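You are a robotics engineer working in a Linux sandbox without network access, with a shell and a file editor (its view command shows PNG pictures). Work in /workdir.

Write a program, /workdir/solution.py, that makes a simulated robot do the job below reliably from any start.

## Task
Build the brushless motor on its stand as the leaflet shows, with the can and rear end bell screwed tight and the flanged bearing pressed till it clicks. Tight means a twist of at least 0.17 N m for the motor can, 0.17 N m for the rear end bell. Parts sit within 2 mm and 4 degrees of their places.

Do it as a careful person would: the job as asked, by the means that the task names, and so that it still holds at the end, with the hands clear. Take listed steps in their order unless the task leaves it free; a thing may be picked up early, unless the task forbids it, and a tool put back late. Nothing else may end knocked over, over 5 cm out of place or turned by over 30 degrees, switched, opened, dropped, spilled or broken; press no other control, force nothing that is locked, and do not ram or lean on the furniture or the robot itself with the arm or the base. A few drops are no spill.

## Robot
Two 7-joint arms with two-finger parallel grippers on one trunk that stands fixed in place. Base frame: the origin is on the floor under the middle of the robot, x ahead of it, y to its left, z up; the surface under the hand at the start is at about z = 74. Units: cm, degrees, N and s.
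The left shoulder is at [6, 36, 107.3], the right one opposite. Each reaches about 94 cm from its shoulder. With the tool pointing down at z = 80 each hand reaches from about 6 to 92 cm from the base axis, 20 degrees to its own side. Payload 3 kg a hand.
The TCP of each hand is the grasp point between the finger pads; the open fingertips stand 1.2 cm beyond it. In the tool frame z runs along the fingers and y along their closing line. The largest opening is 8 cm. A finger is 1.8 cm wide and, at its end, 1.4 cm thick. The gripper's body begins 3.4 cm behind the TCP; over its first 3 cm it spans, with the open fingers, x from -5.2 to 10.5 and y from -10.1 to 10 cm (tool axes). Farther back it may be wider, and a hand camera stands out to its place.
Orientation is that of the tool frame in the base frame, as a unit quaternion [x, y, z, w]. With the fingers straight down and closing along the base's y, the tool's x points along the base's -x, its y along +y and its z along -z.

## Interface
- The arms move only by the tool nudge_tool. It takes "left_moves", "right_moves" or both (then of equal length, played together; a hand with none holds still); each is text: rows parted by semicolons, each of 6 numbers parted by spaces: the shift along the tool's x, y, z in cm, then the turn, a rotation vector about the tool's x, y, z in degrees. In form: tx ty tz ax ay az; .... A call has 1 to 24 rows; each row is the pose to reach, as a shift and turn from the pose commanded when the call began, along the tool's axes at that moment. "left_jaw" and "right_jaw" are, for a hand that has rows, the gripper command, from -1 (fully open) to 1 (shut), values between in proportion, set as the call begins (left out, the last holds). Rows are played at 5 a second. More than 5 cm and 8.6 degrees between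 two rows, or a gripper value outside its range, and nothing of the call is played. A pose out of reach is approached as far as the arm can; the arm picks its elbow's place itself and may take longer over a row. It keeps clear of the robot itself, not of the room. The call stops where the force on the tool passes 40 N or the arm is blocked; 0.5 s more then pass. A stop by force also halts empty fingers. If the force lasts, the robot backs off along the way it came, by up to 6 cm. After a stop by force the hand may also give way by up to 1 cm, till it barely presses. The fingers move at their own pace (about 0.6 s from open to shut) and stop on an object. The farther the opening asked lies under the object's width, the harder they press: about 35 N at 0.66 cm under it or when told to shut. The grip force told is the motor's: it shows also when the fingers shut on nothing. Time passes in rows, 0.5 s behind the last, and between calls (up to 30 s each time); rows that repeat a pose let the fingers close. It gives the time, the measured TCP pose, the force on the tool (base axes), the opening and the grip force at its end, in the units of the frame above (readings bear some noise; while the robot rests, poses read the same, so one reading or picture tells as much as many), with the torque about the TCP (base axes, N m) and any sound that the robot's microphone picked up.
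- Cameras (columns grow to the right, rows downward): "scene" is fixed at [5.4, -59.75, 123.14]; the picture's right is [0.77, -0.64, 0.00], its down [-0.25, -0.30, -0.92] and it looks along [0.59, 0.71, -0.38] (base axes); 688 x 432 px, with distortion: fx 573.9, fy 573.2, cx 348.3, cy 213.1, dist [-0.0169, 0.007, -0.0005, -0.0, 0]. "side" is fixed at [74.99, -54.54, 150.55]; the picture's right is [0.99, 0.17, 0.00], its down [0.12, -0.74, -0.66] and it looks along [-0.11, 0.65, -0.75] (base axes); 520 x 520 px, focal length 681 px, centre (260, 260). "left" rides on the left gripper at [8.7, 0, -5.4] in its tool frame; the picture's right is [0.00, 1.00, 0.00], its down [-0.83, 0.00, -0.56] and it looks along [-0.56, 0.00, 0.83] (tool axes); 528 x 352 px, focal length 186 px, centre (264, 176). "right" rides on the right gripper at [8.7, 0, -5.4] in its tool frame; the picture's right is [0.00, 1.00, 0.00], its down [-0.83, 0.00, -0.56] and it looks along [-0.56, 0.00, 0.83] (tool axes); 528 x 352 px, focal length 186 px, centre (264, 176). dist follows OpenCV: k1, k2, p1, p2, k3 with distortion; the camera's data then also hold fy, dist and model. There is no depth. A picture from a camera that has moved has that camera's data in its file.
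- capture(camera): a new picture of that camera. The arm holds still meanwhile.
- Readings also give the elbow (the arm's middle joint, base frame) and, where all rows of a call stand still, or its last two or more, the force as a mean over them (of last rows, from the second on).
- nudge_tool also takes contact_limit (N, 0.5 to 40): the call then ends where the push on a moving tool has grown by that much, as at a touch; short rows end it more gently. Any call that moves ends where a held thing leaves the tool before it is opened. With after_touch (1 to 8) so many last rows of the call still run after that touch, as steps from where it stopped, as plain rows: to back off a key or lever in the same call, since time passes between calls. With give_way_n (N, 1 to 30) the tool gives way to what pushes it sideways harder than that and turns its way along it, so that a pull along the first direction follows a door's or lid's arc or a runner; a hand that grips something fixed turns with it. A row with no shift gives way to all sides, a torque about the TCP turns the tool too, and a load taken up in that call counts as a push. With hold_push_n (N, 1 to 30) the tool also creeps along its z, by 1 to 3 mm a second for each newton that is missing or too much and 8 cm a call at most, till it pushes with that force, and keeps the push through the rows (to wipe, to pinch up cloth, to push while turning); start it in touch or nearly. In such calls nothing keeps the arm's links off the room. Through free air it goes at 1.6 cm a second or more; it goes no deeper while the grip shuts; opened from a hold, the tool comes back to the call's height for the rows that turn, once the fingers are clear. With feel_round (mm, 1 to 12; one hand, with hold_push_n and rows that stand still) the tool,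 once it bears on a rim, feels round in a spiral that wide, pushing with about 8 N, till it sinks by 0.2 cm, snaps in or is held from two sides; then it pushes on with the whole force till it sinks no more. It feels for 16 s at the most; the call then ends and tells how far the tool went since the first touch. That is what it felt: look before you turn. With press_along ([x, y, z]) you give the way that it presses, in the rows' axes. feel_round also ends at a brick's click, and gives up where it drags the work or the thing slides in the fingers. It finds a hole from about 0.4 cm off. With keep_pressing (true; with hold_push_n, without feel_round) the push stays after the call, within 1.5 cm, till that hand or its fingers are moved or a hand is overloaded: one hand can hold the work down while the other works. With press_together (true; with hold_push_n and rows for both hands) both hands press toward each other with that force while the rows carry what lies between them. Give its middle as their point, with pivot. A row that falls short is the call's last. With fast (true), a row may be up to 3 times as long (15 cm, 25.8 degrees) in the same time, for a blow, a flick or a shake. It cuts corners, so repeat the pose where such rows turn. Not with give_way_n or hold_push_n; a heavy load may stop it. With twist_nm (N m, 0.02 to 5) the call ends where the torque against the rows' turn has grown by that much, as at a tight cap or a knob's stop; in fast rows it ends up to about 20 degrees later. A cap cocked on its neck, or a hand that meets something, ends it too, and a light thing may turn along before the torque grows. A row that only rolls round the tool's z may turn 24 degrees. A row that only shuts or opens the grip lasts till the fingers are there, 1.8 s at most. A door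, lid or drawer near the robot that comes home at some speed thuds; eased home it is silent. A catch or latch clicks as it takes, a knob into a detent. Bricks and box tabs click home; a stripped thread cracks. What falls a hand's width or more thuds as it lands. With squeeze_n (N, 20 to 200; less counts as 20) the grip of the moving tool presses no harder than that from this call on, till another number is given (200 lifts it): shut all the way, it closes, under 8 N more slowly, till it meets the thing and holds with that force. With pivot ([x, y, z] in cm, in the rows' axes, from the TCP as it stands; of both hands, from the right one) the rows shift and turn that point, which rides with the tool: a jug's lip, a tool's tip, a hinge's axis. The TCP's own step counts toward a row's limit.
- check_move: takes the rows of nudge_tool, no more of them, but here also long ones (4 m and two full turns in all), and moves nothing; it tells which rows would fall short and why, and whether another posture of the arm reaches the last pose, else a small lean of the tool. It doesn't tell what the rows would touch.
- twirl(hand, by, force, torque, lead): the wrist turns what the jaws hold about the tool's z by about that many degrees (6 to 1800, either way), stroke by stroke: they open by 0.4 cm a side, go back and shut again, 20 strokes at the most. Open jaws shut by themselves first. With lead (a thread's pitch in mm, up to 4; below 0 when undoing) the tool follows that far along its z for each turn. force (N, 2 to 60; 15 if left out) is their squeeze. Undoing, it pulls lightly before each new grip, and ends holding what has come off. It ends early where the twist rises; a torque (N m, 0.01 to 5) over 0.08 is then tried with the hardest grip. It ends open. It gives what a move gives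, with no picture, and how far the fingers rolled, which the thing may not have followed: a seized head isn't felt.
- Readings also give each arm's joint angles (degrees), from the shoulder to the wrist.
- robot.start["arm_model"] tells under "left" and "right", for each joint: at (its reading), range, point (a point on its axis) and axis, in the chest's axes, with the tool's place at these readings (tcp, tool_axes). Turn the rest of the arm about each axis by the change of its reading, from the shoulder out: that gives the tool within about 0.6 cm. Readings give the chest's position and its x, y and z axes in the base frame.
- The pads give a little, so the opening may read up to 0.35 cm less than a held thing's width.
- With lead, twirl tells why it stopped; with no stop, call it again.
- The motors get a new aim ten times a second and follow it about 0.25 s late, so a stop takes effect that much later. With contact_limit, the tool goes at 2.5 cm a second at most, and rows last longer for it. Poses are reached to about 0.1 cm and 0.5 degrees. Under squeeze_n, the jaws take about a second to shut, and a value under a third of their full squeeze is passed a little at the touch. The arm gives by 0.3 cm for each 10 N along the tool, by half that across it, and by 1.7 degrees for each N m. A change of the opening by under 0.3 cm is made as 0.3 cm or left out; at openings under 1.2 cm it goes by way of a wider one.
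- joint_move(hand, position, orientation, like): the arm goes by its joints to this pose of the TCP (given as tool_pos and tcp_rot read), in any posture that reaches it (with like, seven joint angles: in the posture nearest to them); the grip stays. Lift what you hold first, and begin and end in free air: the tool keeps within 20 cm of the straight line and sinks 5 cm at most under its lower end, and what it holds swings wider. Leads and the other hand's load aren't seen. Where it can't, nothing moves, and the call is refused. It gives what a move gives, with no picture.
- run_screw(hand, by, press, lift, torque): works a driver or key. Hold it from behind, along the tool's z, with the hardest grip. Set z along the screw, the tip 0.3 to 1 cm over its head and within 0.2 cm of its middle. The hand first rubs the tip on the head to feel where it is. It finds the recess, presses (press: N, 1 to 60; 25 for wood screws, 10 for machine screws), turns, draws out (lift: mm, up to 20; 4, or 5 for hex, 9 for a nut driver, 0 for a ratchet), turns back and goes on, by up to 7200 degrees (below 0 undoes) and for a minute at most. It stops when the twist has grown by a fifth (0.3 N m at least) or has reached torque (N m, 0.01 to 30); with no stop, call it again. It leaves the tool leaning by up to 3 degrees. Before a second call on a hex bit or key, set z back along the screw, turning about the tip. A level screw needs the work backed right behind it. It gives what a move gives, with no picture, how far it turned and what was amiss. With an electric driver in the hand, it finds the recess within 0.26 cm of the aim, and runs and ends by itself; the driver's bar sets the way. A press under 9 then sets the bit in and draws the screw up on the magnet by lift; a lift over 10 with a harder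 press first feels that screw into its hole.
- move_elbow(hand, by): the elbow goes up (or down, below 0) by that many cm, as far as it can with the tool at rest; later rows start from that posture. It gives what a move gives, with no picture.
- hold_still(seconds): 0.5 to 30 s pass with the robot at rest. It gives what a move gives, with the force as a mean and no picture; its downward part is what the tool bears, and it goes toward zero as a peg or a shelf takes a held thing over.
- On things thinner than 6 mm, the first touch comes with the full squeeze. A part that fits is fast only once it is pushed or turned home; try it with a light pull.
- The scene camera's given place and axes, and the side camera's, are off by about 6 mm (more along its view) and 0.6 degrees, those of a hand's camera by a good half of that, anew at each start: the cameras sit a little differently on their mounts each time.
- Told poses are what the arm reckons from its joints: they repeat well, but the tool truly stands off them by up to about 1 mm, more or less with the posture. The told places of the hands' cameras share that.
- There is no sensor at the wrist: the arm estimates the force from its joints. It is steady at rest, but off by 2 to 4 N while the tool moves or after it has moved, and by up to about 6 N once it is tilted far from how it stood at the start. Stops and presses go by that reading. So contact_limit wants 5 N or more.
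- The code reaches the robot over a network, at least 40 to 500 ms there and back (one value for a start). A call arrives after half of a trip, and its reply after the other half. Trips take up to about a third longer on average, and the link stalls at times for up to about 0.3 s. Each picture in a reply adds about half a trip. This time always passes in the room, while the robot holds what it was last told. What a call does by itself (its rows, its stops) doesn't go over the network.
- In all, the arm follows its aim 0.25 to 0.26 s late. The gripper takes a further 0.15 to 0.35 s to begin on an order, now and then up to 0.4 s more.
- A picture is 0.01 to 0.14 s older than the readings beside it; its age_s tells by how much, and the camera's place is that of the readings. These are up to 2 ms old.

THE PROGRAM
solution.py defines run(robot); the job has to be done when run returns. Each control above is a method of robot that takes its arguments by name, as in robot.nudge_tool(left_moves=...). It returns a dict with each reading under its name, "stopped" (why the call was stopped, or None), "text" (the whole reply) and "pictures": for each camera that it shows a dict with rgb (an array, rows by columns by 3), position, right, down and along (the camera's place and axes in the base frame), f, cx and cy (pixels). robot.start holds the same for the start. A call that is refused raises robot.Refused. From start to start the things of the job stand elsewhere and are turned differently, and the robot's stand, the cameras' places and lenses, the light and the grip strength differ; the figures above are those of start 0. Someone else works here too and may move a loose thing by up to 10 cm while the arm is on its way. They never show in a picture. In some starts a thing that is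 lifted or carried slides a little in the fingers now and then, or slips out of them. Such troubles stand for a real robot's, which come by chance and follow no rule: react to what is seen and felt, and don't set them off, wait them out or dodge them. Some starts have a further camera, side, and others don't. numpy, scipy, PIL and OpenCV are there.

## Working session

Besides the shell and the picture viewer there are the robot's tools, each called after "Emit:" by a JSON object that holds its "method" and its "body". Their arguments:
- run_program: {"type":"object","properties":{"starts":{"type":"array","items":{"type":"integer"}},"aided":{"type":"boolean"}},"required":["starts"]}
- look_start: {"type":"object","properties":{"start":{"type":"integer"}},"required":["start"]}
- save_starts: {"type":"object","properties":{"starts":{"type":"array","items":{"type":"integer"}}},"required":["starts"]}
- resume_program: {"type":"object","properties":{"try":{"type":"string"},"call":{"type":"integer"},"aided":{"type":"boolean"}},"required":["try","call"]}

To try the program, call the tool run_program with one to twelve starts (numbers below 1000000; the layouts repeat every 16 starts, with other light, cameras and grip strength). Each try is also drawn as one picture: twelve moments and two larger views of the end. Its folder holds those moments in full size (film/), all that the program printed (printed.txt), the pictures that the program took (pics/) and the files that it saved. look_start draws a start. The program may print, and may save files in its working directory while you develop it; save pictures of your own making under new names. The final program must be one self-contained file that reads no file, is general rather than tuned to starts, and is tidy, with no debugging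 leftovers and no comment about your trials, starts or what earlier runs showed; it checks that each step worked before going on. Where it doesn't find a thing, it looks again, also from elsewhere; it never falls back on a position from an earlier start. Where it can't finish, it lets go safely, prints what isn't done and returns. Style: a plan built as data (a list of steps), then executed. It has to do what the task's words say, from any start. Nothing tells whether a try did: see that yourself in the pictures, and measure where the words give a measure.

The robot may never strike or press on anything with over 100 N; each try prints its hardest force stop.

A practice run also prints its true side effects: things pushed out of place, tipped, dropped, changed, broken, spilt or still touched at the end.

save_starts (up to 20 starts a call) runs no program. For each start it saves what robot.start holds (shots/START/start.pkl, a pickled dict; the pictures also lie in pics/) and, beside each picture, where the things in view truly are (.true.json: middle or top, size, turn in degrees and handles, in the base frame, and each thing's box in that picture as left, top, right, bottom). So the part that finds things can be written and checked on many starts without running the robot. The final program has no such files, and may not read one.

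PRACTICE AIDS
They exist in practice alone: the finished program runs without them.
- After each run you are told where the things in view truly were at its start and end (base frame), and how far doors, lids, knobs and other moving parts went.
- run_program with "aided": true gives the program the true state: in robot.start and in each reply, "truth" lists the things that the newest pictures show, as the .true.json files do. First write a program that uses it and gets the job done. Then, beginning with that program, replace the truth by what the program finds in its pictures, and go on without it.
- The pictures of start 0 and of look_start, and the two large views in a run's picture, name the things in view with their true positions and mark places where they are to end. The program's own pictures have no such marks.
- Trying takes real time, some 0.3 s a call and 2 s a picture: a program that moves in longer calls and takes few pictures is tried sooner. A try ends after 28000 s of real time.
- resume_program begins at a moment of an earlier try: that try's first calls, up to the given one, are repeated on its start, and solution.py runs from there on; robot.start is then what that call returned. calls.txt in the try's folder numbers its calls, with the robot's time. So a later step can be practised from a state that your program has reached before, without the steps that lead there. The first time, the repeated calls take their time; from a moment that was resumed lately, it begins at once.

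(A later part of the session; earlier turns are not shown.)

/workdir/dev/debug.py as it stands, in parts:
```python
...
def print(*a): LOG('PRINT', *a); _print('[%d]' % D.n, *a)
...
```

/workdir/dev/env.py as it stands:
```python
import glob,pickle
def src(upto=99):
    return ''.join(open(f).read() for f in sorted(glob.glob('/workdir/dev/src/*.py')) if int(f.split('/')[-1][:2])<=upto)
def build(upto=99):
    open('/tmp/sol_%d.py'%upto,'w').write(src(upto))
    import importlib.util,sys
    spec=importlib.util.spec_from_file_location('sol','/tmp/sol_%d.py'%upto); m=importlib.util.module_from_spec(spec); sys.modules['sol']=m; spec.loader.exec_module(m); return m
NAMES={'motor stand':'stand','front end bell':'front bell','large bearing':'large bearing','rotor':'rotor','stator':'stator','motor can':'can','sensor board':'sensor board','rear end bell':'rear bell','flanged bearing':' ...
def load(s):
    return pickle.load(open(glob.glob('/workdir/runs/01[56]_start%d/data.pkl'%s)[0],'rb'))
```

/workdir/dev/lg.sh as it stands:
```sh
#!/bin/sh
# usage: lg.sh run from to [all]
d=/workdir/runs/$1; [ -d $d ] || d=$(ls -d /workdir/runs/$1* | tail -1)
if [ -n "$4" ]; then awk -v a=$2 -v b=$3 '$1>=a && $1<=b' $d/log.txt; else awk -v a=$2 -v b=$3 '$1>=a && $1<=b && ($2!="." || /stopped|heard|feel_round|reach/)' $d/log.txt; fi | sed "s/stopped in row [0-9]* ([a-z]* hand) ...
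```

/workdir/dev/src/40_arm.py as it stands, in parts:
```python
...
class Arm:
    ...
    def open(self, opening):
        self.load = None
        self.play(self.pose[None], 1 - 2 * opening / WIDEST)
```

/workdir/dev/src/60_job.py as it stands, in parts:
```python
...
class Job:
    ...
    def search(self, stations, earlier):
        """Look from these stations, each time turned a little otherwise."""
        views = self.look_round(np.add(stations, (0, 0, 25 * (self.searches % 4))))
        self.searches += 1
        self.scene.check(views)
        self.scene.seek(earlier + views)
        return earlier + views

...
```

View /workdir/v/a.png

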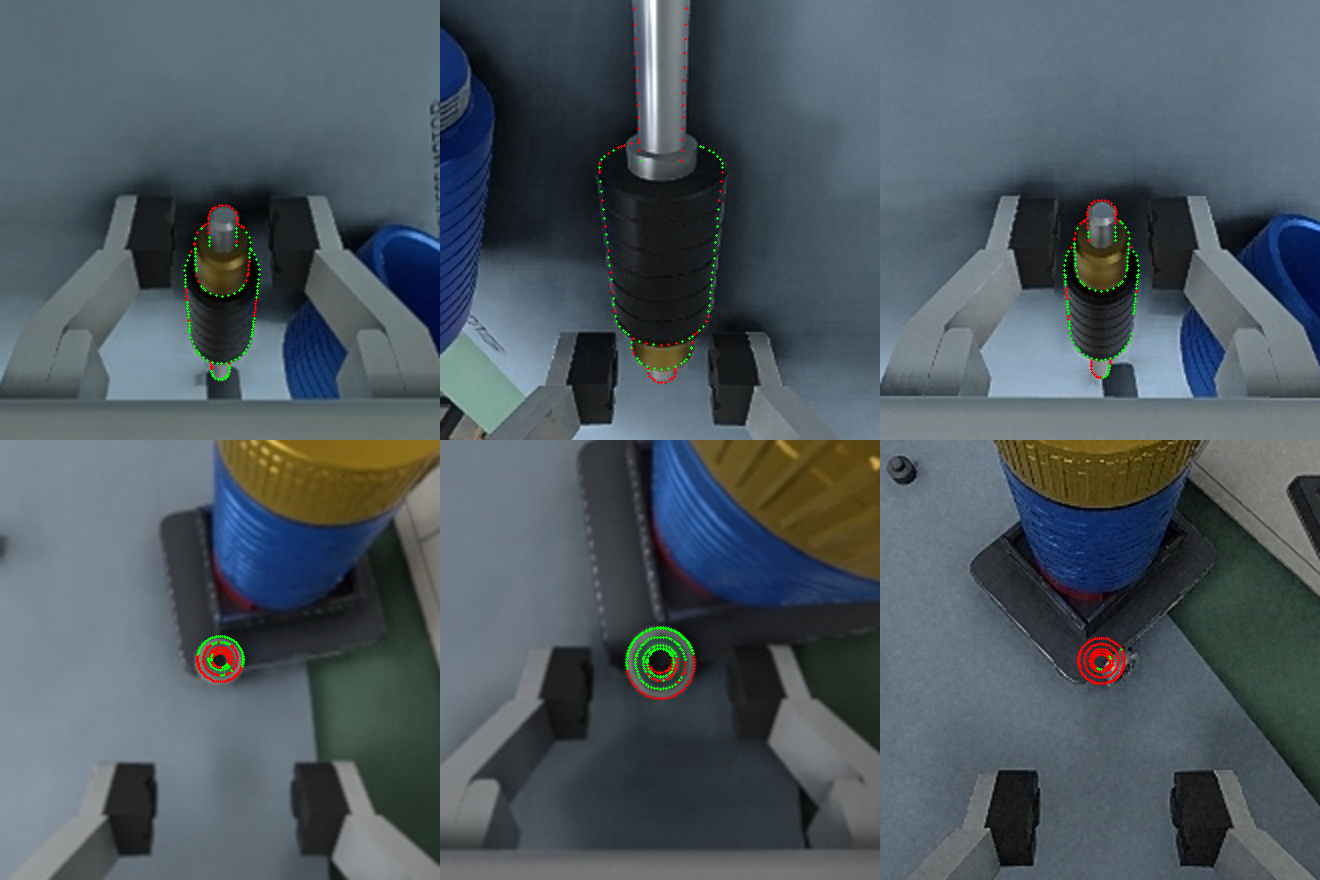

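```bash
cd /workdir/dev; cat > q.py <<'E'
import glob,re,sys
for d in sorted(glob.glob('/workdir/runs/%s*'%sys.argv[1])):
    L=open(d+'/log.txt').read().splitlines()
    idx=[i for i,l in enumerate(L) if '===== screw' in l]
    for i in idx:
        seg=[]
        for l in L[i+1:]:
            if '=====' in l: break
            if ' . ' in l: seg.append(l)
        out=[];strokes=0
        for k,l in enumerate(seg):
            if 'twist_nm' in l: strokes+=1; last=k
        mz=lambda l: float(re.search(r'mz (\S+)',l).group(1))
        j7=lambda l: int(re.search(r'J \[.*, (-?\d+)\]',l).group(1))
        tot=sum(abs(j7(seg[k])-j7(seg[k-1])) for k,l in enumerate(seg) if 'twist_nm' in l)
        print(d[14:],L[i].split()[3],'strokes',strokes,'deg',tot,'before',mz(seg[last-1]),'free',[mz(l) for l in seg[:last] if 'twist_nm' in l][-2:],'end',[mz(l) for l in seg[last:-1]],'J7',[j7(l) for l in seg[last:-1]])
E
python q.py 039
```

```text
039_start28 can strokes 7 deg 954 before -0.08 free [0.08, 0.0] end [-0.05, -0.01, 0.32, 0.22, 0.13, 0.21, 0.24, 0.51, 0.07] J7 [-88, -90, -92, -95, -97, -99, -102, -104, -105]
039_start28 rear strokes 7 deg 988 before 0.12 free [-0.19, -0.07] end [-0.2, 0.07, 0.42, -0.1] J7 [-21, -23, -25, -26]
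039_start29 can strokes 7 deg 970 before 0.02 free [-0.02, -0.1] end [-0.15, 0.14, 0.4, -0.06] J7 [-36, -38, -40, -41]
039_start29 rear strokes 6 deg 1017 before 0.12 free [0.03, -0.13] end [-0.14, 0.03, -0.03, 0.05, 0.12, 0.29, 0.24, 0.57, -0.06] J7 [-64, -66, -68, -70, -73, -75, -77, -80, -80]
039_start30 can strokes 6 deg 971 before -0.08 free [-0.1, -0.08] end [0.15, -0.01, 0.14, 0.24, 0.14, 0.33, 0.4, 0.1] J7 [-42, -45, -47, -49, -51, -53, -56, -56]
039_start30 rear strokes 7 deg 958 before 0.08 free [0.04, -0.03] end [-0.13, 0.19, 0.34, 0.45, -0.02] J7 [-64, -62, -60, -58, -57]
039_start31 can strokes 7 deg 946 before -0.1 free [-0.07, 0.07] end [-0.14, -0.02, 0.53, -0.19] J7 [26, 24, 23, 22]
039_start31 rear strokes 6 deg 976 before -0.03 free [0.07, -0.09] end [-0.2, -0.22, -0.07, 0.38, 0.17] J7 [-19, -17, -15, -13, -12]
039_start32 can strokes 7 deg 938 before 0.05 free [-0.03, 0.01] end [0.09, 0.28, 0.18, 0.2, 0.28, 0.4, 0.1] J7 [9, 8, 5, 3, 1, -1, -2]
039_start32 rear strokes 6 deg 975 before 0.05 free [0.07, 0.09] end [0.01, 0.0, -0.01, 0.15, 0.26, 0.65, 0.03] J7 [-47, -49, -51, -53, -56, -57, -58]
039_start33 can strokes 6 deg 958 before 0.08 free [0.0, 0.06] end [0.01, 0.1, 0.48, -0.03] J7 [-14, -12, -10, -10]
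039_start33 rear strokes 6 deg 986 before 0.05 free [0.01, -0.1] end [-0.02, 0.02, 0.32, 0.57, 0.09] J7 [-40, -38, -36, -34, -34]
039_start34 can strokes 6 deg 968 before 0.09 free [0.11, 0.02] end [0.08, 0.03, 0.36, 0.08] J7 [-65, -68, -69, -70]
039_start34 rear strokes 7 deg 947 before -0.05 free [0.12, 0.21] end [-0.02, 0.06, 0.3, 0.45, 0.18] J7 [-121, -119, -117, -115, -114]
039_start35 can strokes 7 deg 949 before 0.08 free [0.01, -0.06] end [0.08, 0.02, 0.27, 0.28, 0.15, 0.29, 0.54, -0.1] J7 [17, 15, 13, 11, 8, 6, 4, 3]
039_start35 rear strokes 6 deg 946 before 0.03 free [0.22, 0.24] end [0.19, 0.29, 0.39, 0.24] J7 [-22, -20, -18, -17]
039_start36 can strokes 8 deg 908 before -0.01 free [0.03, -0.14] end [-0.12, -0.07, -0.05, 0.21, 0.12, 0.36, 0.07] J7 [32, 30, 28, 26, 24, 22, 21]
039_start36 rear strokes 7 deg 942 before 0.08 free [0.1, 0.03] end [0.03, 0.09, -0.06, 0.11, 0.0, 0.05, 0.06, 0.34, 0.41, -0.07] J7 [18, 16, 14, 11, 9, 7, 5, 3, 1, 0]
039_start37 can strokes 6 deg 943 before 0.12 free [0.28, 0.13] end [0.11, 0.13, 0.36, 0.03] J7 [-111, -113, -116, -116]
039_start37 rear strokes 9 deg 851 before 0.08 free [-0.02, -0.01] end [0.03, 0.09, 0.13, 0.32, 0.38, 0.12] J7 [7, 5, 2, 1, -2, -2]
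039_start38 can strokes 7 deg 943 before -0.12 free [-0.03, -0.04] end [0.02, 0.16, 0.14, 0.22, 0.24, 0.15, 0.25, 0.25, 0.25, 0.32, 0.3, 0.4, -0.07] J7 [-84, -82, -80, -77, -75, -73, -71, -68, -66, -64, -61, -60, -58]
039_start38 rear strokes 6 deg 991 before 0.05 free [0.07, -0.04] end [0.02, 0.08, 0.43, 0.03] J7 [-7, -6, -4, -3]
039_start39 can strokes 6 deg 990 before 0.0 free [0.0, -0.02] end [0.1, 0.12, 0.3, 0.29, 0.42, 0.22] J7 [-34, -32, -30, -27, -25, -25]
039_start39 rear strokes 6 deg 994 before 0.04 free [0.13, 0.1] end [0.05, 0.19, 0.2, 0.36, 0.06] J7 [-33, -30, -28, -26, -26]
```

```bash
cd /workdir/dev; cat exp.py; grep -n "twist_nm" ../runs/039_start35/log.txt | cut -c1-220; sed -n 1,5p ../runs/039_start35/calls.txt | cut -c1-200; grep -il "tight\|twist" e*.py x*.py t*.py; python - <<'E'
import json,glob
f=glob.glob('/workdir/shots/0/pics/*side*.true.json')[0]
print(json.load(open(f)))
E
```

```text
import sys; sys.path.insert(0,'/workdir/dev')
from env import src
s=src()+open('/workdir/dev/debug.py').read()+open(sys.argv[1]).read()
compile(s,'solution.py','exec'); open('/workdir/solution.py','w').write(s)
199:161   . l rows 24 {'twist_nm': 0.24} [59.46, -8.07, 84.36] f [0.0, 0.5, 1.9] mz 0.1 w 4.93 t 302.8 J [10, 48, 36, 91, -34, 52, -121] 
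207:169   . l rows 24 {'twist_nm': 0.24} [59.5, -8.05, 84.41] f [1.6, 3.6, 2.1] mz -0.04 w 4.93 t 321.3 J [10, 48, 36, 91, -34, 52, -122] 
214:176   . l rows 24 {'twist_nm': 0.24} [59.39, -7.99, 84.38] f [0.5, 2.3, 0.8] mz -0.03 w 4.93 t 335.5 J [30, 42, 11, 93, -10, 47, 8] stopped in row 7 (left hand): the torque grew by the amount asked; the commanded pos
234:196   . l rows 24 {'twist_nm': 0.24} [59.45, -8.04, 84.29] f [-1.5, 0.8, 4.2] mz -0.03 w 4.93 t 361.8 J [11, 48, 35, 91, -33, 52, -122] 
240:202   . l rows 24 {'twist_nm': 0.24} [59.45, -8.05, 84.29] f [-1.1, 0.7, 2.9] mz 0.01 w 4.93 t 377.9 J [11, 48, 35, 91, -33, 52, -122] 
249:211   . l rows 24 {'twist_nm': 0.24} [59.49, -8.05, 84.2] f [-0.4, -0.3, 1.8] mz -0.06 w 4.97 t 396.4 J [11, 48, 35, 91, -33, 52, -122] 
258:220   . l rows 24 {'twist_nm': 0.24} [59.46, -7.98, 84.21] f [0.4, 2.8, 1.0] mz 0.08 w 4.93 t 411.4 J [33, 42, 8, 92, -7, 47, 17] stopped in row 6 (left hand): the torque grew by the amount asked; the commanded pose 
327:276   . r rows 24 {'twist_nm': 0.24} [59.48, -8.01, 86.56] f [-3.5, -2.5, 3.5] mz 0.19 w 4.9 t 507.9 J [47, 28, -20, 115, 14, 40, 43] 
334:283   . r rows 24 {'twist_nm': 0.24} [59.5, -8.02, 86.52] f [-1.8, -1.6, -1.2] mz 0.24 w 4.93 t 526.8 J [37, 26, -10, 116, 7, 38, -2] stopped in row 19 (right hand): the torque grew by the amount asked; the commanded
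355:304   . r rows 24 {'twist_nm': 0.24} [59.56, -7.96, 86.49] f [-2.7, -1.6, 3.5] mz 0.07 w 4.93 t 554.6 J [45, 27, -18, 115, 13, 39, 43] 
364:313   . r rows 24 {'twist_nm': 0.24} [59.57, -7.9, 86.4] f [-5.1, -0.9, 4.0] mz 0.22 w 4.9 t 573.5 J [46, 28, -18, 115, 13, 40, 43] 
370:319   . r rows 24 {'twist_nm': 0.24} [59.55, -7.89, 86.42] f [-2.2, 0.5, 2.8] mz 0.24 w 4.93 t 589.3 J [44, 27, -16, 115, 12, 39, 44] 
379:328   . r rows 24 {'twist_nm': 0.24} [59.59, -7.97, 86.4] f [-2.7, -2.3, -0.1] mz 0.19 w 4.93 t 608.5 J [32, 26, -4, 116, 3, 38, -22] stopped in row 16 (right hand): the torque grew by the amount asked; the commanded
1 2.0 s nudge_tool
2 4.8 s nudge_tool
3 7.6 s nudge_tool
4 7.7 s capture
5 10.6 s nudge_tool
e8.py
t32.py
t35.py
{'time_s': 0.0, 'things': [{'name': 'motor stand', 'centre': [48.2, -5.6, 76.7], 'size': [9.0, 7.6, 3.8], 'yaw': 50.0, 'tilt': 0, 'foot_top_z': [74.8, 78.6], 'box': [88, 306, 167, 380]}, {'name': 'front end bell', 'centre': [60.2, 5.3, 75.6], 'size': [5.0, 4.2, 1.6], 'yaw': 7.0, 'tilt': 0, 'foot_top_z': [74.8, 76.4], 'box': [210, 277, 245, 307]}, {'name': 'large bearing', 'centre': [66.7, 21.6, 75.7], 'size': [2.2, 2.2, 0.7], 'yaw': -88.0, 'tilt': 0, 'foot_top_z': [75.4, 76.1], 'box': [281, 211, 295, 224]}, {'name': 'rotor', 'centre': [57.5, 13.8, 79.8], 'size': [2.3, 2.3, 10.0], 'yaw': -88.0, 'tilt': 0, 'foot_top_z': [74.8, 84.8], 'box': [211, 200, 228, 241]}, {'name': 'stator', 'centre': [67.4, 3.9, 77.2], 'size': [4.0, 4.0, 4.8], 'yaw': -51.0, 'tilt': 0, 'foot_top_z': [74.8, 79.6], 'box': [261, 278, 291, 319]}, {'name': 'sensor board', 'centre': [67.7, -12.4, 75.9], 'size': [4.0, 4.0, 0.5], 'yaw': -88.0, 'tilt': 0, 'foot_top_z': [75.7, 76.2], 'box': [243, 392, 275, 422]}, {'name': 'motor can', 'centre': [78.6, -16.0, 76.5], 'size':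 [5.0, 5.0, 6.3], 'yaw': 14.0, 'tilt': 90, 'foot_top_z': [73.8, 79.2], 'box': [320, 412, 370, 479]}, {'name': 'rear end bell', 'centre': [74.8, 16.0, 75.4], 'size': [5.0, 5.0, 1.8], 'yaw': 122.0, 'tilt': 12, 'foot_top_z': [73.8, 77.0], 'box': [318, 235, 353, 268]}, {'name': 'flanged bearing', 'centre': [58.2, -12.6, 75.7], 'size': [1.9, 1.9, 0.7], 'yaw': -88.0, 'tilt': 0, 'foot_top_z': [75.4, 76.1], 'box': [176, 390, 191, 404]}, {'name': 'blue parts board', 'centre': [59.7, 4.4, 75.6], 'size': [42.0, 28.0, 3.2], 'yaw': -88.0, 'tilt': 0, 'foot_top_z': [74.0, 77.2], 'box': [85, 192, 330, 448]}, {'name': 'motor leaflet', 'centre': [91.6, -6.0, 87.3], 'size': [42.0, 19.3, 26.5], 'yaw': -94.0, 'tilt': 0, 'foot_top_z': [74.0, 100.5], 'box': [355, 166, 520, 520]}]}
```

```bash
cd /workdir/dev; grep -n "twist_nm" ../runs/039_start38/log.txt | cut -c1-200 | head -8; cat > ../solution.py <<'E'
import numpy as np
def run(robot):
    st=robot.start
    h='right' if float(st['right_gripper_width'])<7 else 'left'
    def tr():
        r=robot.capture(camera='scene'); d={t['name']:t for t in r.get('truth',[])}
        return [(n[:9],d[n]['yaw']) for n in ('motor stand','front end bell','motor can','rear end bell') if n in d]
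    def go(a,n=1,**k):
        r=robot.nudge_tool(**{h+'_moves':'; '.join('0 0 %.3f 0 0 %.2f'%(0.2*a*(i+1)/n/360,a*(i+1)/n) for i in range(n))},**k)
        return r
    def show(tag,r):
        hs=robot.hold_still(seconds=0.6)
        print(tag,'mz',r[h+'_moment'][2],hs[h+'_moment'][2],'J7',r[h+'_joint angles'][6],tr(),[l for l in r['text'].split('\n') if 'heard' in l or 'stopped' in l])
    show('start',robot.hold_still(seconds=0.5))
    show('free',go(96,12))
    for i in range(30): show(i,go(2.5))
    show('open',robot.nudge_tool(**{h+'_moves':'0 0 0 0 0 0',h+'_jaw':-0.7}))
E
```

```text
231:193   . r rows 24 {'twist_nm': 0.24} [66.59, -1.3, 84.4] f [-3.1, 3.2, 3.8] mz 0.07 w 4.93 t 395.4 J [17, 43, 16, 91, -14, 48, 61] 
240:202   . r rows 24 {'twist_nm': 0.24} [66.68, -1.29, 84.38] f [-1.6, -1.4, 4.4] mz -0.05 w 4.93 t 418.4 J [17, 44, 15, 90, -14, 48, 61] 
246:208   . r rows 24 {'twist_nm': 0.24} [66.68, -1.33, 84.3] f [-0.4, 0.1, -1.1] mz 0.06 w 4.96 t 432.3 J [-3, 52, 41, 88, -39, 55, -85] stopped in row 5 (right hand): the torque grew by the amount a
266:228   . r rows 24 {'twist_nm': 0.24} [66.63, -1.28, 84.25] f [-0.8, 2.8, 0.0] mz -0.02 w 4.96 t 457.9 J [18, 43, 14, 90, -13, 48, 61] 
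272:234   . r rows 24 {'twist_nm': 0.24} [66.68, -1.33, 84.23] f [1.0, 2.1, 3.1] mz -0.03 w 4.93 t 474.9 J [18, 43, 14, 90, -14, 48, 61] 
278:240   . r rows 24 {'twist_nm': 0.24} [66.7, -1.27, 84.19] f [-2.3, -2.0, 3.0] mz -0.04 w 4.96 t 491.1 J [18, 44, 15, 90, -14, 48, 61] 
284:246   . r rows 24 {'twist_nm': 0.24} [66.65, -1.26, 84.15] f [0.7, 1.1, 0.7] mz 0.02 w 4.93 t 504.0 J [-3, 52, 41, 89, -40, 54, -84] stopped in row 5 (right hand): the torque grew by the amount as
357:306   . r rows 24 {'twist_nm': 0.24} [66.66, -1.28, 86.53] f [0.3, -0.1, 2.8] mz 0.04 w 4.96 t 596.0 J [18, 41, 14, 91, -12, 50, 60] 
```

Emit:
{"method": "resume_program", "body": {"try": "039_start35", "call": 327, "aided": true}}

```text
start 35: the program ran to its end; ended at 677 s after 99 calls; force stops 0; side effects: none; picture: runs/040_start35/film.png
truly, at the start (base frame, cm): motor stand middle [59.5, -8.0, 76.7], turned 56.0 degrees; front end bell middle [59.0, 2.5, 75.6], turned 9.0 degrees; large bearing middle [77.6, 27.1, 75.7], turned -89.0 degrees; rotor middle [68.2, 19.5, 79.8], turned -89.0 degrees; stator middle [65.8, 30.4, 77.2], turned 140.0 degrees; sensor board middle [78.0, -6.9, 75.9], turned -89.0 degrees; motor can middle [60.8, 13.5, 77.3], turned 135.0 degrees; rear end bell middle [85.2, -9.2, 75.4], turned 0.0 degrees; flanged bearing middle [68.5, -7.0, 75.7], turned -89.0 degrees; blue parts board middle [70.3, 10.0, 75.6], turned -89.0 degrees
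truly, at the end (base frame, cm): motor stand middle [59.6, -7.9, 76.7], turned 50.0 degrees; front end bell middle [59.6, -7.9, 78.8], turned 48.0 degrees; large bearing middle [59.6, -7.9, 79.5], turned -97.0 degrees; rotor middle [59.6, -7.8, 81.6], turned -98.0 degrees; stator middle [59.6, -7.8, 82.0], turned 132.0 degrees; sensor board middle [59.6, -7.8, 85.5], turned -96.0 degrees; motor can middle [59.6, -7.9, 82.1], turned -127.0 degrees; rear end bell middle [59.6, -7.9, 85.5], turned -52.0 degrees; flanged bearing middle [68.5, -7.0, 75.7], turned -89.0 degrees; blue parts board middle [70.3, 10.0, 75.6], turned -89.0 degrees
tor sta', 55.0), ('front end', 52.0), ('motor can', -123.0), ('rear end ', -30.0)] []
10 mz 0.19 0.18 J7 -18.9 [('motor sta', 54.0), ('front end', 52.0), ('motor can', -123.0), ('rear end ', -32.0)] []
11 mz 0.38 0.35 J7 -16.7 [('motor sta', 54.0), ('front end', 52.0), ('motor can', -123.0), ('rear end ', -35.0)] []
12 mz 0.36 0.32 J7 -14.2 [('motor sta', 54.0), ('front end', 51.0), ('motor can', -123.0), ('rear end ', -37.0)] []
13 mz 0.4 0.37 J7 -12.2 [('motor sta', 54.0), ('front end', 51.0), ('motor can', -123.0), ('rear end ', -40.0)] []
14 mz 0.4 0.35 J7 -10.0 [('motor sta', 54.0), ('front end', 51.0), ('motor can', -124.0), ('rear end ', -42.0)] []
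15 mz 0.28 0.26 J7 -7.7 [('motor sta', 54.0), ('front end', 51.0), ('motor can', -124.0), ('rear end ', -44.0)] []
16 mz 0.33 0.28 J7 -5.0 [('motor sta', 54.0), ('front end', 51.0), ('motor can', -124.0), ('rear end ', -47.0)] []
17 mz 0.44 0.37 J7 -3.2 [('motor sta', 54.0), ('front end', 51.0), ('motor can', -124.0), ('rear end ', -49.0)] []
18 mz 0.4 0.35 J7 -1.1 [('motor sta', 54.0), ('front end', 50.0), ('motor can', -124.0), ('rear end ', -49.0)] []
19 mz 0.41 0.39 J7 1.4 [('motor sta', 53.0), ('front end', 50.0), ('motor can', -125.0), ('rear end ', -50.0)] []
20 mz 0.47 0.44 J7 3.4 [('motor sta', 53.0), ('front end', 50.0), ('motor can', -125.0), ('rear end ', -50.0)] []
21 mz 0.39 0.34 J7 5.8 [('motor sta', 53.0), ('front end', 50.0), ('motor can', -125.0), ('rear end ', -50.0)] []
22 mz 0.49 0.45 J7 8.1 [('motor sta', 53.0), ('front end', 50.0), ('motor can', -125.0), ('rear end ', -50.0)] []
23 mz 0.39 0.36 J7 10.3 [('motor sta', 53.0), ('front end', 50.0), ('motor can', -125.0), ('rear end ', -50.0)] []
24 mz 0.47 0.48 J7 12.9 [('motor sta', 53.0), ('front end', 50.0), ('motor can', -125.0), ('rear end ', -50.0)] []
25 mz 0.28 0.28 J7 15.3 [('motor sta', 53.0), ('front end', 50.0), ('motor can', -125.0), ('rear end ', -50.0)] []
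26 mz 0.4 0.33 J7 17.2 [('motor sta', 52.0), ('front end', 49.0), ('motor can', -125.0), ('rear end ', -50.0)] []
27 mz 0.57 0.48 J7 18.3 [('motor sta', 52.0), ('front end', 49.0), ('motor can', -126.0), ('rear end ', -51.0)] []
28 mz 0.88 0.78 J7 20.4 [('motor sta', 52.0), ('front end', 48.0), ('motor can', -126.0), ('rear end ', -52.0)] []
29 mz 0.64 0.57 J7 22.8 [('motor sta', 50.0), ('front end', 47.0), ('motor can', -128.0), ('rear end ', -53.0)] []
open mz 0.18 0.18 J7 23.8 [('motor sta', 50.0), ('front end', 48.0), ('motor can', -127.0), ('rear end ', -52.0)] []
```

```bash
cd /workdir; sed "s/('motor sta', //; s/('front end', //; s/('motor can', //; s/('rear end ', //; s/)//g" runs/040_start35/printed.txt; W=200 sh dev/lg.sh 039_start35 326 333 all
```

```text
start mz 0.02 0.02 J7 -131.9 [55.0, 52.0, -122.0, 91.0] []
free mz 0.17 0.17 J7 -44.2 [55.0, 52.0, -122.0, -5.0] []
0 mz 0.28 0.28 J7 -41.8 [55.0, 52.0, -123.0, -8.0] []
1 mz 0.27 0.26 J7 -39.4 [55.0, 52.0, -123.0, -10.0] []
2 mz 0.32 0.32 J7 -37.2 [55.0, 52.0, -123.0, -13.0] []
3 mz 0.18 0.19 J7 -34.9 [55.0, 52.0, -123.0, -15.0] []
4 mz 0.18 0.17 J7 -32.7 [55.0, 52.0, -123.0, -17.0] []
5 mz 0.13 0.12 J7 -30.1 [55.0, 52.0, -123.0, -20.0] []
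6 mz 0.15 0.15 J7 -28.0 [55.0, 52.0, -123.0, -23.0] []
7 mz 0.21 0.2 J7 -25.8 [55.0, 52.0, -123.0, -25.0] []
8 mz 0.33 0.31 J7 -23.5 [55.0, 52.0, -123.0, -27.0] []
9 mz 0.29 0.26 J7 -21.1 [55.0, 52.0, -123.0, -30.0] []
10 mz 0.19 0.18 J7 -18.9 [54.0, 52.0, -123.0, -32.0] []
11 mz 0.38 0.35 J7 -16.7 [54.0, 52.0, -123.0, -35.0] []
12 mz 0.36 0.32 J7 -14.2 [54.0, 51.0, -123.0, -37.0] []
13 mz 0.4 0.37 J7 -12.2 [54.0, 51.0, -123.0, -40.0] []
14 mz 0.4 0.35 J7 -10.0 [54.0, 51.0, -124.0, -42.0] []
15 mz 0.28 0.26 J7 -7.7 [54.0, 51.0, -124.0, -44.0] []
16 mz 0.33 0.28 J7 -5.0 [54.0, 51.0, -124.0, -47.0] []
17 mz 0.44 0.37 J7 -3.2 [54.0, 51.0, -124.0, -49.0] []
18 mz 0.4 0.35 J7 -1.1 [54.0, 50.0, -124.0, -49.0] []
19 mz 0.41 0.39 J7 1.4 [53.0, 50.0, -125.0, -50.0] []
20 mz 0.47 0.44 J7 3.4 [53.0, 50.0, -125.0, -50.0] []
21 mz 0.39 0.34 J7 5.8 [53.0, 50.0, -125.0, -50.0] []
22 mz 0.49 0.45 J7 8.1 [53.0, 50.0, -125.0, -50.0] []
23 mz 0.39 0.36 J7 10.3 [53.0, 50.0, -125.0, -50.0] []
24 mz 0.47 0.48 J7 12.9 [53.0, 50.0, -125.0, -50.0] []
25 mz 0.28 0.28 J7 15.3 [53.0, 50.0, -125.0, -50.0] []
26 mz 0.4 0.33 J7 17.2 [52.0, 49.0, -125.0, -50.0] []
27 mz 0.57 0.48 J7 18.3 [52.0, 49.0, -126.0, -51.0] []
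28 mz 0.88 0.78 J7 20.4 [52.0, 48.0, -126.0, -52.0] []
29 mz 0.64 0.57 J7 22.8 [50.0, 47.0, -128.0, -53.0] []
open mz 0.18 0.18 J7 23.8 [50.0, 48.0, -127.0, -52.0] []
326 . r rows 2 {} [59.66, -7.84, 86.44] f [-1.4, -0.9, -0.5] mz 0.0 w 6.84  
327 . r rows 1 {squeeze_n: 60, right_jaw: 1} [59.65, -7.91, 86.43] f [-1.9, -1.7, -0.2] mz 0.03 w 4.93  
328 . r rows 24 {twist_nm: 0.24} [59.59, -7.97, 86.4] f [-2.7, -2.3, -0.1] mz 0.19 w 4.93  the torque grew by the amount asked; the commanded pose is now the measured one
329 . r rows 1 {} [59.56, -7.95, 86.4] f [-3.5, -0.8, 0.4] mz 0.29 w 4.93  
330 . r rows 1 {} [59.57, -7.93, 86.4] f [-3.9, -2.4, 0.9] mz 0.39 w 4.93  
331 . r rows 1 {right_jaw: -0.7} [59.58, -7.93, 86.41] f [-1.7, -1.2, 0.3] mz 0.24 w 6.8  
332 . r rows 3 {} [59.53, -7.94, 92.4] f [-1.2, -1.8, -0.1] mz 0.18 w 6.8  
332 ===== put_in flanged bearing cpu 78
332 PICK flanged bearing right pitch 0 lean 0 to [59.64 -8.02 87.19] True
333 . r rows 16 {right_jaw: 0.07} [68.53, -6.94, 83.0] f [-1.3, 0.0, -0.1] mz 0.06 w 3.71  
```

```bash
cd /workdir/dev; W=200 sh lg.sh 039_start38 244 260 all | cut -c1-130; grep -n "twist_nm" ../runs/039_start33/log.txt | cut -c1-170; cat > ../solution.py <<'E'
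import numpy as np
from scipy.spatial.transform import Rotation
def run(robot):
    st=robot.start
    h='right' if float(st['right_gripper_width'])<7 else 'left'
    def tr():
        r=robot.capture(camera='scene'); d={t['name']:t for t in r.get('truth',[])}
        return ' '.join('%d'%d[n]['yaw'] for n in ('motor stand','front end bell','motor can','rear end bell') if n in d)
    def go(a,n=1,**k):
        r=robot.nudge_tool(**{h+'_moves':'; '.join('0 0 %.3f 0 0 %.2f'%(0.1*a*(i+1)/n/360,a*(i+1)/n) for i in range(n))},**k)
        return r
    def show(tag,r):
        R=Rotation.from_quat(r[h+'_tcp_rot']).as_matrix()
        print(tag,'mz',r[h+'_moment'][2],'yaw %.1f'%np.degrees(np.arctan2(R[1,0],R[0,0])),'w',r[h+'_gripper_width'],'g',r[h+'_grip_force'],'fz',r[h+'_ft_force'][2],tr(),*[l for l in r['text'].split('\n') if 'heard' in l or 'stopped' in l])
    show('start',robot.hold_still(seconds=0.5))
    for i in range(40): show(i,go(2.5))
    show('open',robot.nudge_tool(**{h+'_moves':'0 0 0 0 0 0',h+'_jaw':-0.7}))
E
```

```text
244 motor True can est [66.69 -1.24 82.12] tilt 0.0 [0.29/91, 0.87/22, 0.00/0, 0.26/47, 0.00/0, 0.90/203]
245 . r rows 1 {squeeze_n: 60, right_jaw: 1} [66.69, -1.26, 84.18] f [0.1, 0.5, 0.0] mz -0.12 w 4.93  
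246 . r rows 24 {twist_nm: 0.24} [66.65, -1.26, 84.15] f [0.7, 1.1, 0.7] mz 0.02 w 4.93  the torque grew by the amount asked; the 
247 . r rows 1 {} [66.66, -1.28, 84.15] f [0.4, 0.6, -0.3] mz 0.16 w 4.93  
248 . r rows 1 {} [66.66, -1.28, 84.15] f [-0.4, 0.6, -0.5] mz 0.14 w 4.93  
249 . r rows 1 {} [66.66, -1.28, 84.15] f [-0.5, 1.0, -0.3] mz 0.22 w 4.93  
250 . r rows 1 {} [66.65, -1.28, 84.15] f [1.1, -0.6, -0.2] mz 0.24 w 4.93  
251 . r rows 1 {} [66.65, -1.28, 84.15] f [0.1, 0.1, -1.3] mz 0.15 w 4.93  
252 . r rows 1 {} [66.65, -1.28, 84.15] f [-0.5, 1.2, -0.1] mz 0.25 w 4.93  
253 . r rows 1 {} [66.65, -1.28, 84.15] f [-0.2, 1.0, 0.5] mz 0.25 w 4.93  
254 . r rows 1 {} [66.65, -1.28, 84.15] f [0.3, 1.4, 0.1] mz 0.25 w 4.93  
255 . r rows 1 {} [66.65, -1.28, 84.15] f [0.5, 1.0, -0.9] mz 0.32 w 4.93  
256 . r rows 1 {} [66.65, -1.28, 84.15] f [0.4, 0.6, -1.1] mz 0.3 w 4.93  
257 . r rows 1 {} [66.69, -1.34, 84.14] f [-0.5, -0.6, -0.4] mz 0.4 w 4.93  
258 . r rows 1 {right_jaw: -0.7} [66.67, -1.29, 84.16] f [0.3, -0.7, -0.6] mz -0.07 w 6.84  
259 . r rows 3 {} [66.63, -1.3, 90.19] f [-0.8, 0.9, 0.8] mz -0.13 w 6.84  
259 ===== put_in sensor board cpu 76
259 PICK sensor board right pitch 0 lean 0 to [66.69 -1.24 86.02] True
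260 . r rows 14 {right_jaw: -0.45} [73.67, -19.2, 83.05] f [0.1, 1.3, 0.4] mz 0.04 w 5.83  
199:161   . r rows 24 {'twist_nm': 0.24} [58.0, 0.71, 84.41] f [0.8, 0.7, 4.1] mz -0.02 w 4.94 t 376.7 J [84, 52, -56, 104, 53, 55, 21] 
207:169   . r rows 24 {'twist_nm': 0.24} [58.08, 0.65, 84.33] f [-0.7, -0.5, 1.5] mz 0.08 w 4.95 t 396.7 J [78, 46, -48, 105, 44, 50, -42] stopped in row 17 (right hand):
225:187   . r rows 24 {'twist_nm': 0.24} [58.08, 0.7, 84.26] f [0.2, -1.9, 3.9] mz -0.06 w 4.94 t 429.9 J [84, 53, -57, 104, 54, 55, 20] 
234:196   . r rows 24 {'twist_nm': 0.24} [58.07, 0.65, 84.21] f [3.0, -1.2, 4.6] mz 0.0 w 4.94 t 451.5 J [85, 53, -57, 104, 54, 56, 20] 
243:205   . r rows 24 {'twist_nm': 0.24} [58.0, 0.67, 84.19] f [0.5, -0.7, 2.7] mz 0.06 w 4.95 t 473.6 J [85, 53, -57, 104, 55, 55, 20] 
250:212   . r rows 24 {'twist_nm': 0.24} [58.02, 0.73, 84.08] f [1.7, 0.0, 1.3] mz 0.01 w 4.94 t 492.1 J [82, 50, -52, 104, 50, 52, -14] stopped in row 21 (right hand): t
314:263   . r rows 24 {'twist_nm': 0.24} [58.08, 0.7, 86.43] f [-2.2, -0.4, 1.2] mz 0.05 w 4.92 t 606.5 J [82, 47, -54, 105, 47, 54, 24] 
320:269   . r rows 24 {'twist_nm': 0.24} [58.09, 0.68, 86.41] f [-0.1, -0.2, 1.8] mz -0.02 w 4.94 t 624.2 J [83, 48, -54, 104, 47, 54, 24] 
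326:275   . r rows 24 {'twist_nm': 0.24} [58.05, 0.72, 86.38] f [-0.1, -0.9, 0.8] mz -0.05 w 4.9 t 642.2 J [83, 48, -55, 105, 48, 54, 23] 
332:281   . r rows 24 {'twist_nm': 0.24} [58.03, 0.67, 86.33] f [0.4, -0.3, 1.6] mz 0.01 w 4.94 t 661.4 J [83, 48, -55, 105, 48, 54, 23] 
341:290   . r rows 24 {'twist_nm': 0.24} [58.02, 0.68, 86.36] f [0.4, 0.7, 5.2] mz -0.1 w 4.92 t 683.1 J [83, 48, -54, 105, 48, 54, 23] 
350:299   . r rows 24 {'twist_nm': 0.24} [58.1, 0.66, 86.25] f [-0.6, 1.8, 2.6] mz -0.02 w 4.92 t 703.3 J [75, 41, -44, 106, 37, 49, -40] stopped in row 17 (right hand): 
```

Emit:
{"method": "resume_program", "body": {"try": "039_start38", "call": 245, "aided": true}}

```text
start 38: the program ran to its end; ended at 550 s after 84 calls; force stops 0; side effects: none; picture: runs/041_start38/film.png
truly, at the start (base frame, cm): motor stand middle [66.6, -1.3, 76.7], turned 11.0 degrees; front end bell middle [57.0, -7.5, 75.6], turned -176.0 degrees; large bearing middle [74.0, 14.8, 75.7], turned -90.0 degrees; rotor middle [64.4, 7.4, 79.8], turned -90.0 degrees; stator middle [82.7, -7.8, 76.0], turned 89.0 degrees; sensor board middle [73.7, -19.2, 75.9], turned -90.0 degrees; motor can middle [56.8, 4.9, 77.3], turned -83.0 degrees; rear end bell middle [60.7, 15.7, 75.7], turned -35.0 degrees; flanged bearing middle [64.2, -19.1, 75.7], turned -90.0 degrees; blue parts board middle [66.3, -2.1, 75.6], turned -90.0 degrees
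truly, at the end (base frame, cm): motor stand middle [66.7, -1.3, 76.7], turned 10.0 degrees; front end bell middle [66.7, -1.3, 78.8], turned -173.0 degrees; large bearing middle [66.6, -1.3, 79.5], turned -96.0 degrees; rotor middle [66.6, -1.3, 81.6], turned -92.0 degrees; stator middle [66.7, -1.4, 82.0], turned 35.0 degrees; sensor board middle [73.7, -19.2, 75.9], turned -91.0 degrees; motor can middle [66.7, -1.3, 82.1], turned 174.0 degrees; rear end bell middle [60.7, 15.7, 75.7], turned -36.0 degrees; flanged bearing middle [64.2, -19.1, 75.7], turned -91.0 degrees; blue parts board middle [66.3, -2.1, 75.6], turned -91.0 degrees; motor leaflet middle [95.5, -8.7, 87.3], turned -93.0 degrees
start mz -0.11 yaw -11.8 w 4.93 g 31.8 fz -0.2 11 -171 -127 -35
0 mz -0.06 yaw -14.1 w 4.93 g 30.5 fz 0.4 11 -171 -130 -35
1 mz 0.01 yaw -16.6 w 4.93 g 31.2 fz -0.4 11 -171 -132 -35
2 mz 0.09 yaw -19.1 w 4.93 g 30.7 fz -0.3 11 -171 -135 -35
3 mz 0.05 yaw -21.4 w 4.93 g 31.0 fz -0.7 11 -171 -137 -35
4 mz 0.03 yaw -24.0 w 4.93 g 30.9 fz 0.6 11 -171 -139 -35
5 mz -0.03 yaw -26.8 w 4.93 g 31.7 fz 0.3 11 -171 -142 -35
6 mz -0.04 yaw -28.8 w 4.93 g 31.5 fz -0.2 11 -171 -144 -35
7 mz 0.03 yaw -31.6 w 4.93 g 30.5 fz 1.3 11 -171 -147 -35
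8 mz 0.07 yaw -34.1 w 4.93 g 31.3 fz 1.1 11 -171 -150 -35
9 mz 0.03 yaw -36.5 w 4.93 g 30.8 fz -0.4 11 -171 -152 -35
10 mz 0.04 yaw -39.3 w 4.93 g 31.2 fz -0.3 11 -171 -155 -35
11 mz -0.03 yaw -41.7 w 4.93 g 30.9 fz -0.4 11 -171 -157 -35
12 mz -0.01 yaw -43.8 w 4.93 g 31.0 fz -0.7 11 -171 -159 -35
13 mz 0.0 yaw -46.4 w 4.93 g 30.9 fz -0.2 11 -171 -162 -35
14 mz 0.07 yaw -48.9 w 4.93 g 30.8 fz 0.2 11 -171 -164 -35
15 mz 0.15 yaw -51.2 w 4.93 g 31.0 fz -0.9 11 -172 -167 -35
16 mz 0.12 yaw -53.7 w 4.93 g 31.2 fz -1.7 11 -172 -169 -35
17 mz 0.13 yaw -56.5 w 4.93 g 30.8 fz -0.3 11 -172 -172 -35
18 mz 0.24 yaw -58.6 w 4.93 g 30.7 fz 0.9 11 -172 -174 -35
19 mz 0.29 yaw -60.9 w 4.93 g 31.1 fz 0.4 11 -172 -176 -35
20 mz 0.32 yaw -63.3 w 4.93 g 31.2 fz 0.3 11 -172 -179 -35
21 mz 0.23 yaw -66.2 w 4.93 g 30.8 fz 0.3 11 -172 178 -35
22 mz 0.28 yaw -68.4 w 4.93 g 31.0 fz -0.4 11 -172 176 -35
23 mz 0.42 yaw -71.0 w 4.93 g 30.5 fz -0.7 11 -172 175 -35
24 mz 0.62 yaw -73.0 w 4.93 g 31.6 fz -0.8 11 -172 174 -35
25 mz 0.51 yaw -75.7 w 4.96 g 31.1 fz 0.5 11 -173 174 -35
26 mz 0.52 yaw -78.1 w 4.96 g 31.4 fz -0.7 11 -173 174 -35
27 mz 0.36 yaw -80.8 w 4.96 g 30.3 fz -1.0 11 -173 174 -35
28 mz 0.31 yaw -83.8 w 4.96 g 30.7 fz -1.0 11 -172 174 -35
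29 mz 0.23 yaw -86.1 w 4.96 g 31.4 fz -0.7 11 -172 174 -35
30 mz 0.28 yaw -88.4 w 4.93 g 31.3 fz -0.1 11 -173 174 -35
31 mz 0.49 yaw -90.5 w 4.93 g 31.1 fz 1.0 10 -173 174 -35
32 mz 0.54 yaw -93.1 w 4.93 g 30.3 fz -0.7 10 -173 174 -36
33 mz 0.44 yaw -95.9 w 4.93 g 31.1 fz 0.0 10 -173 174 -36
34 mz 0.38 yaw -98.3 w 4.93 g 30.8 fz -1.1 10 -173 174 -36
35 mz 0.26 yaw -101.2 w 4.93 g 31.2 fz 0.9 10 -173 174 -36
36 mz 0.57 yaw -103.1 w 4.93 g 31.3 fz -0.1 10 -173 174 -36
37 mz 0.56 yaw -105.5 w 4.93 g 31.2 fz 0.6 10 -173 174 -36
38 mz 0.55 yaw -108.0 w 4.96 g 30.9 fz 0.7 10 -173 173 -36
39 mz 0.36 yaw -110.9 w 4.96 g 30.8 fz -0.5 10 -173 173 -36
open mz -0.09 yaw -111.3 w 6.76 g 0.1 fz -0.1 10 -173 174 -36
```

```bash
cd /workdir; cat runs/041_start38/printed.txt
```

```text
start mz -0.11 yaw -11.8 w 4.93 g 31.8 fz -0.2 11 -171 -127 -35
0 mz -0.06 yaw -14.1 w 4.93 g 30.5 fz 0.4 11 -171 -130 -35
1 mz 0.01 yaw -16.6 w 4.93 g 31.2 fz -0.4 11 -171 -132 -35
2 mz 0.09 yaw -19.1 w 4.93 g 30.7 fz -0.3 11 -171 -135 -35
3 mz 0.05 yaw -21.4 w 4.93 g 31.0 fz -0.7 11 -171 -137 -35
4 mz 0.03 yaw -24.0 w 4.93 g 30.9 fz 0.6 11 -171 -139 -35
5 mz -0.03 yaw -26.8 w 4.93 g 31.7 fz 0.3 11 -171 -142 -35
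6 mz -0.04 yaw -28.8 w 4.93 g 31.5 fz -0.2 11 -171 -144 -35
7 mz 0.03 yaw -31.6 w 4.93 g 30.5 fz 1.3 11 -171 -147 -35
8 mz 0.07 yaw -34.1 w 4.93 g 31.3 fz 1.1 11 -171 -150 -35
9 mz 0.03 yaw -36.5 w 4.93 g 30.8 fz -0.4 11 -171 -152 -35
10 mz 0.04 yaw -39.3 w 4.93 g 31.2 fz -0.3 11 -171 -155 -35
11 mz -0.03 yaw -41.7 w 4.93 g 30.9 fz -0.4 11 -171 -157 -35
12 mz -0.01 yaw -43.8 w 4.93 g 31.0 fz -0.7 11 -171 -159 -35
13 mz 0.0 yaw -46.4 w 4.93 g 30.9 fz -0.2 11 -171 -162 -35
14 mz 0.07 yaw -48.9 w 4.93 g 30.8 fz 0.2 11 -171 -164 -35
15 mz 0.15 yaw -51.2 w 4.93 g 31.0 fz -0.9 11 -172 -167 -35
16 mz 0.12 yaw -53.7 w 4.93 g 31.2 fz -1.7 11 -172 -169 -35
17 mz 0.13 yaw -56.5 w 4.93 g 30.8 fz -0.3 11 -172 -172 -35
18 mz 0.24 yaw -58.6 w 4.93 g 30.7 fz 0.9 11 -172 -174 -35
19 mz 0.29 yaw -60.9 w 4.93 g 31.1 fz 0.4 11 -172 -176 -35
20 mz 0.32 yaw -63.3 w 4.93 g 31.2 fz 0.3 11 -172 -179 -35
21 mz 0.23 yaw -66.2 w 4.93 g 30.8 fz 0.3 11 -172 178 -35
22 mz 0.28 yaw -68.4 w 4.93 g 31.0 fz -0.4 11 -172 176 -35
23 mz 0.42 yaw -71.0 w 4.93 g 30.5 fz -0.7 11 -172 175 -35
24 mz 0.62 yaw -73.0 w 4.93 g 31.6 fz -0.8 11 -172 174 -35
25 mz 0.51 yaw -75.7 w 4.96 g 31.1 fz 0.5 11 -173 174 -35
26 mz 0.52 yaw -78.1 w 4.96 g 31.4 fz -0.7 11 -173 174 -35
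27 mz 0.36 yaw -80.8 w 4.96 g 30.3 fz -1.0 11 -173 174 -35
28 mz 0.31 yaw -83.8 w 4.96 g 30.7 fz -1.0 11 -172 174 -35
29 mz 0.23 yaw -86.1 w 4.96 g 31.4 fz -0.7 11 -172 174 -35
30 mz 0.28 yaw -88.4 w 4.93 g 31.3 fz -0.1 11 -173 174 -35
31 mz 0.49 yaw -90.5 w 4.93 g 31.1 fz 1.0 10 -173 174 -35
32 mz 0.54 yaw -93.1 w 4.93 g 30.3 fz -0.7 10 -173 174 -36
33 mz 0.44 yaw -95.9 w 4.93 g 31.1 fz 0.0 10 -173 174 -36
34 mz 0.38 yaw -98.3 w 4.93 g 30.8 fz -1.1 10 -173 174 -36
35 mz 0.26 yaw -101.2 w 4.93 g 31.2 fz 0.9 10 -173 174 -36
36 mz 0.57 yaw -103.1 w 4.93 g 31.3 fz -0.1 10 -173 174 -36
37 mz 0.56 yaw -105.5 w 4.93 g 31.2 fz 0.6 10 -173 174 -36
38 mz 0.55 yaw -108.0 w 4.96 g 30.9 fz 0.7 10 -173 173 -36
39 mz 0.36 yaw -110.9 w 4.96 g 30.8 fz -0.5 10 -173 173 -36
open mz -0.09 yaw -111.3 w 6.76 g 0.1 fz -0.1 10 -173 174 -36
```

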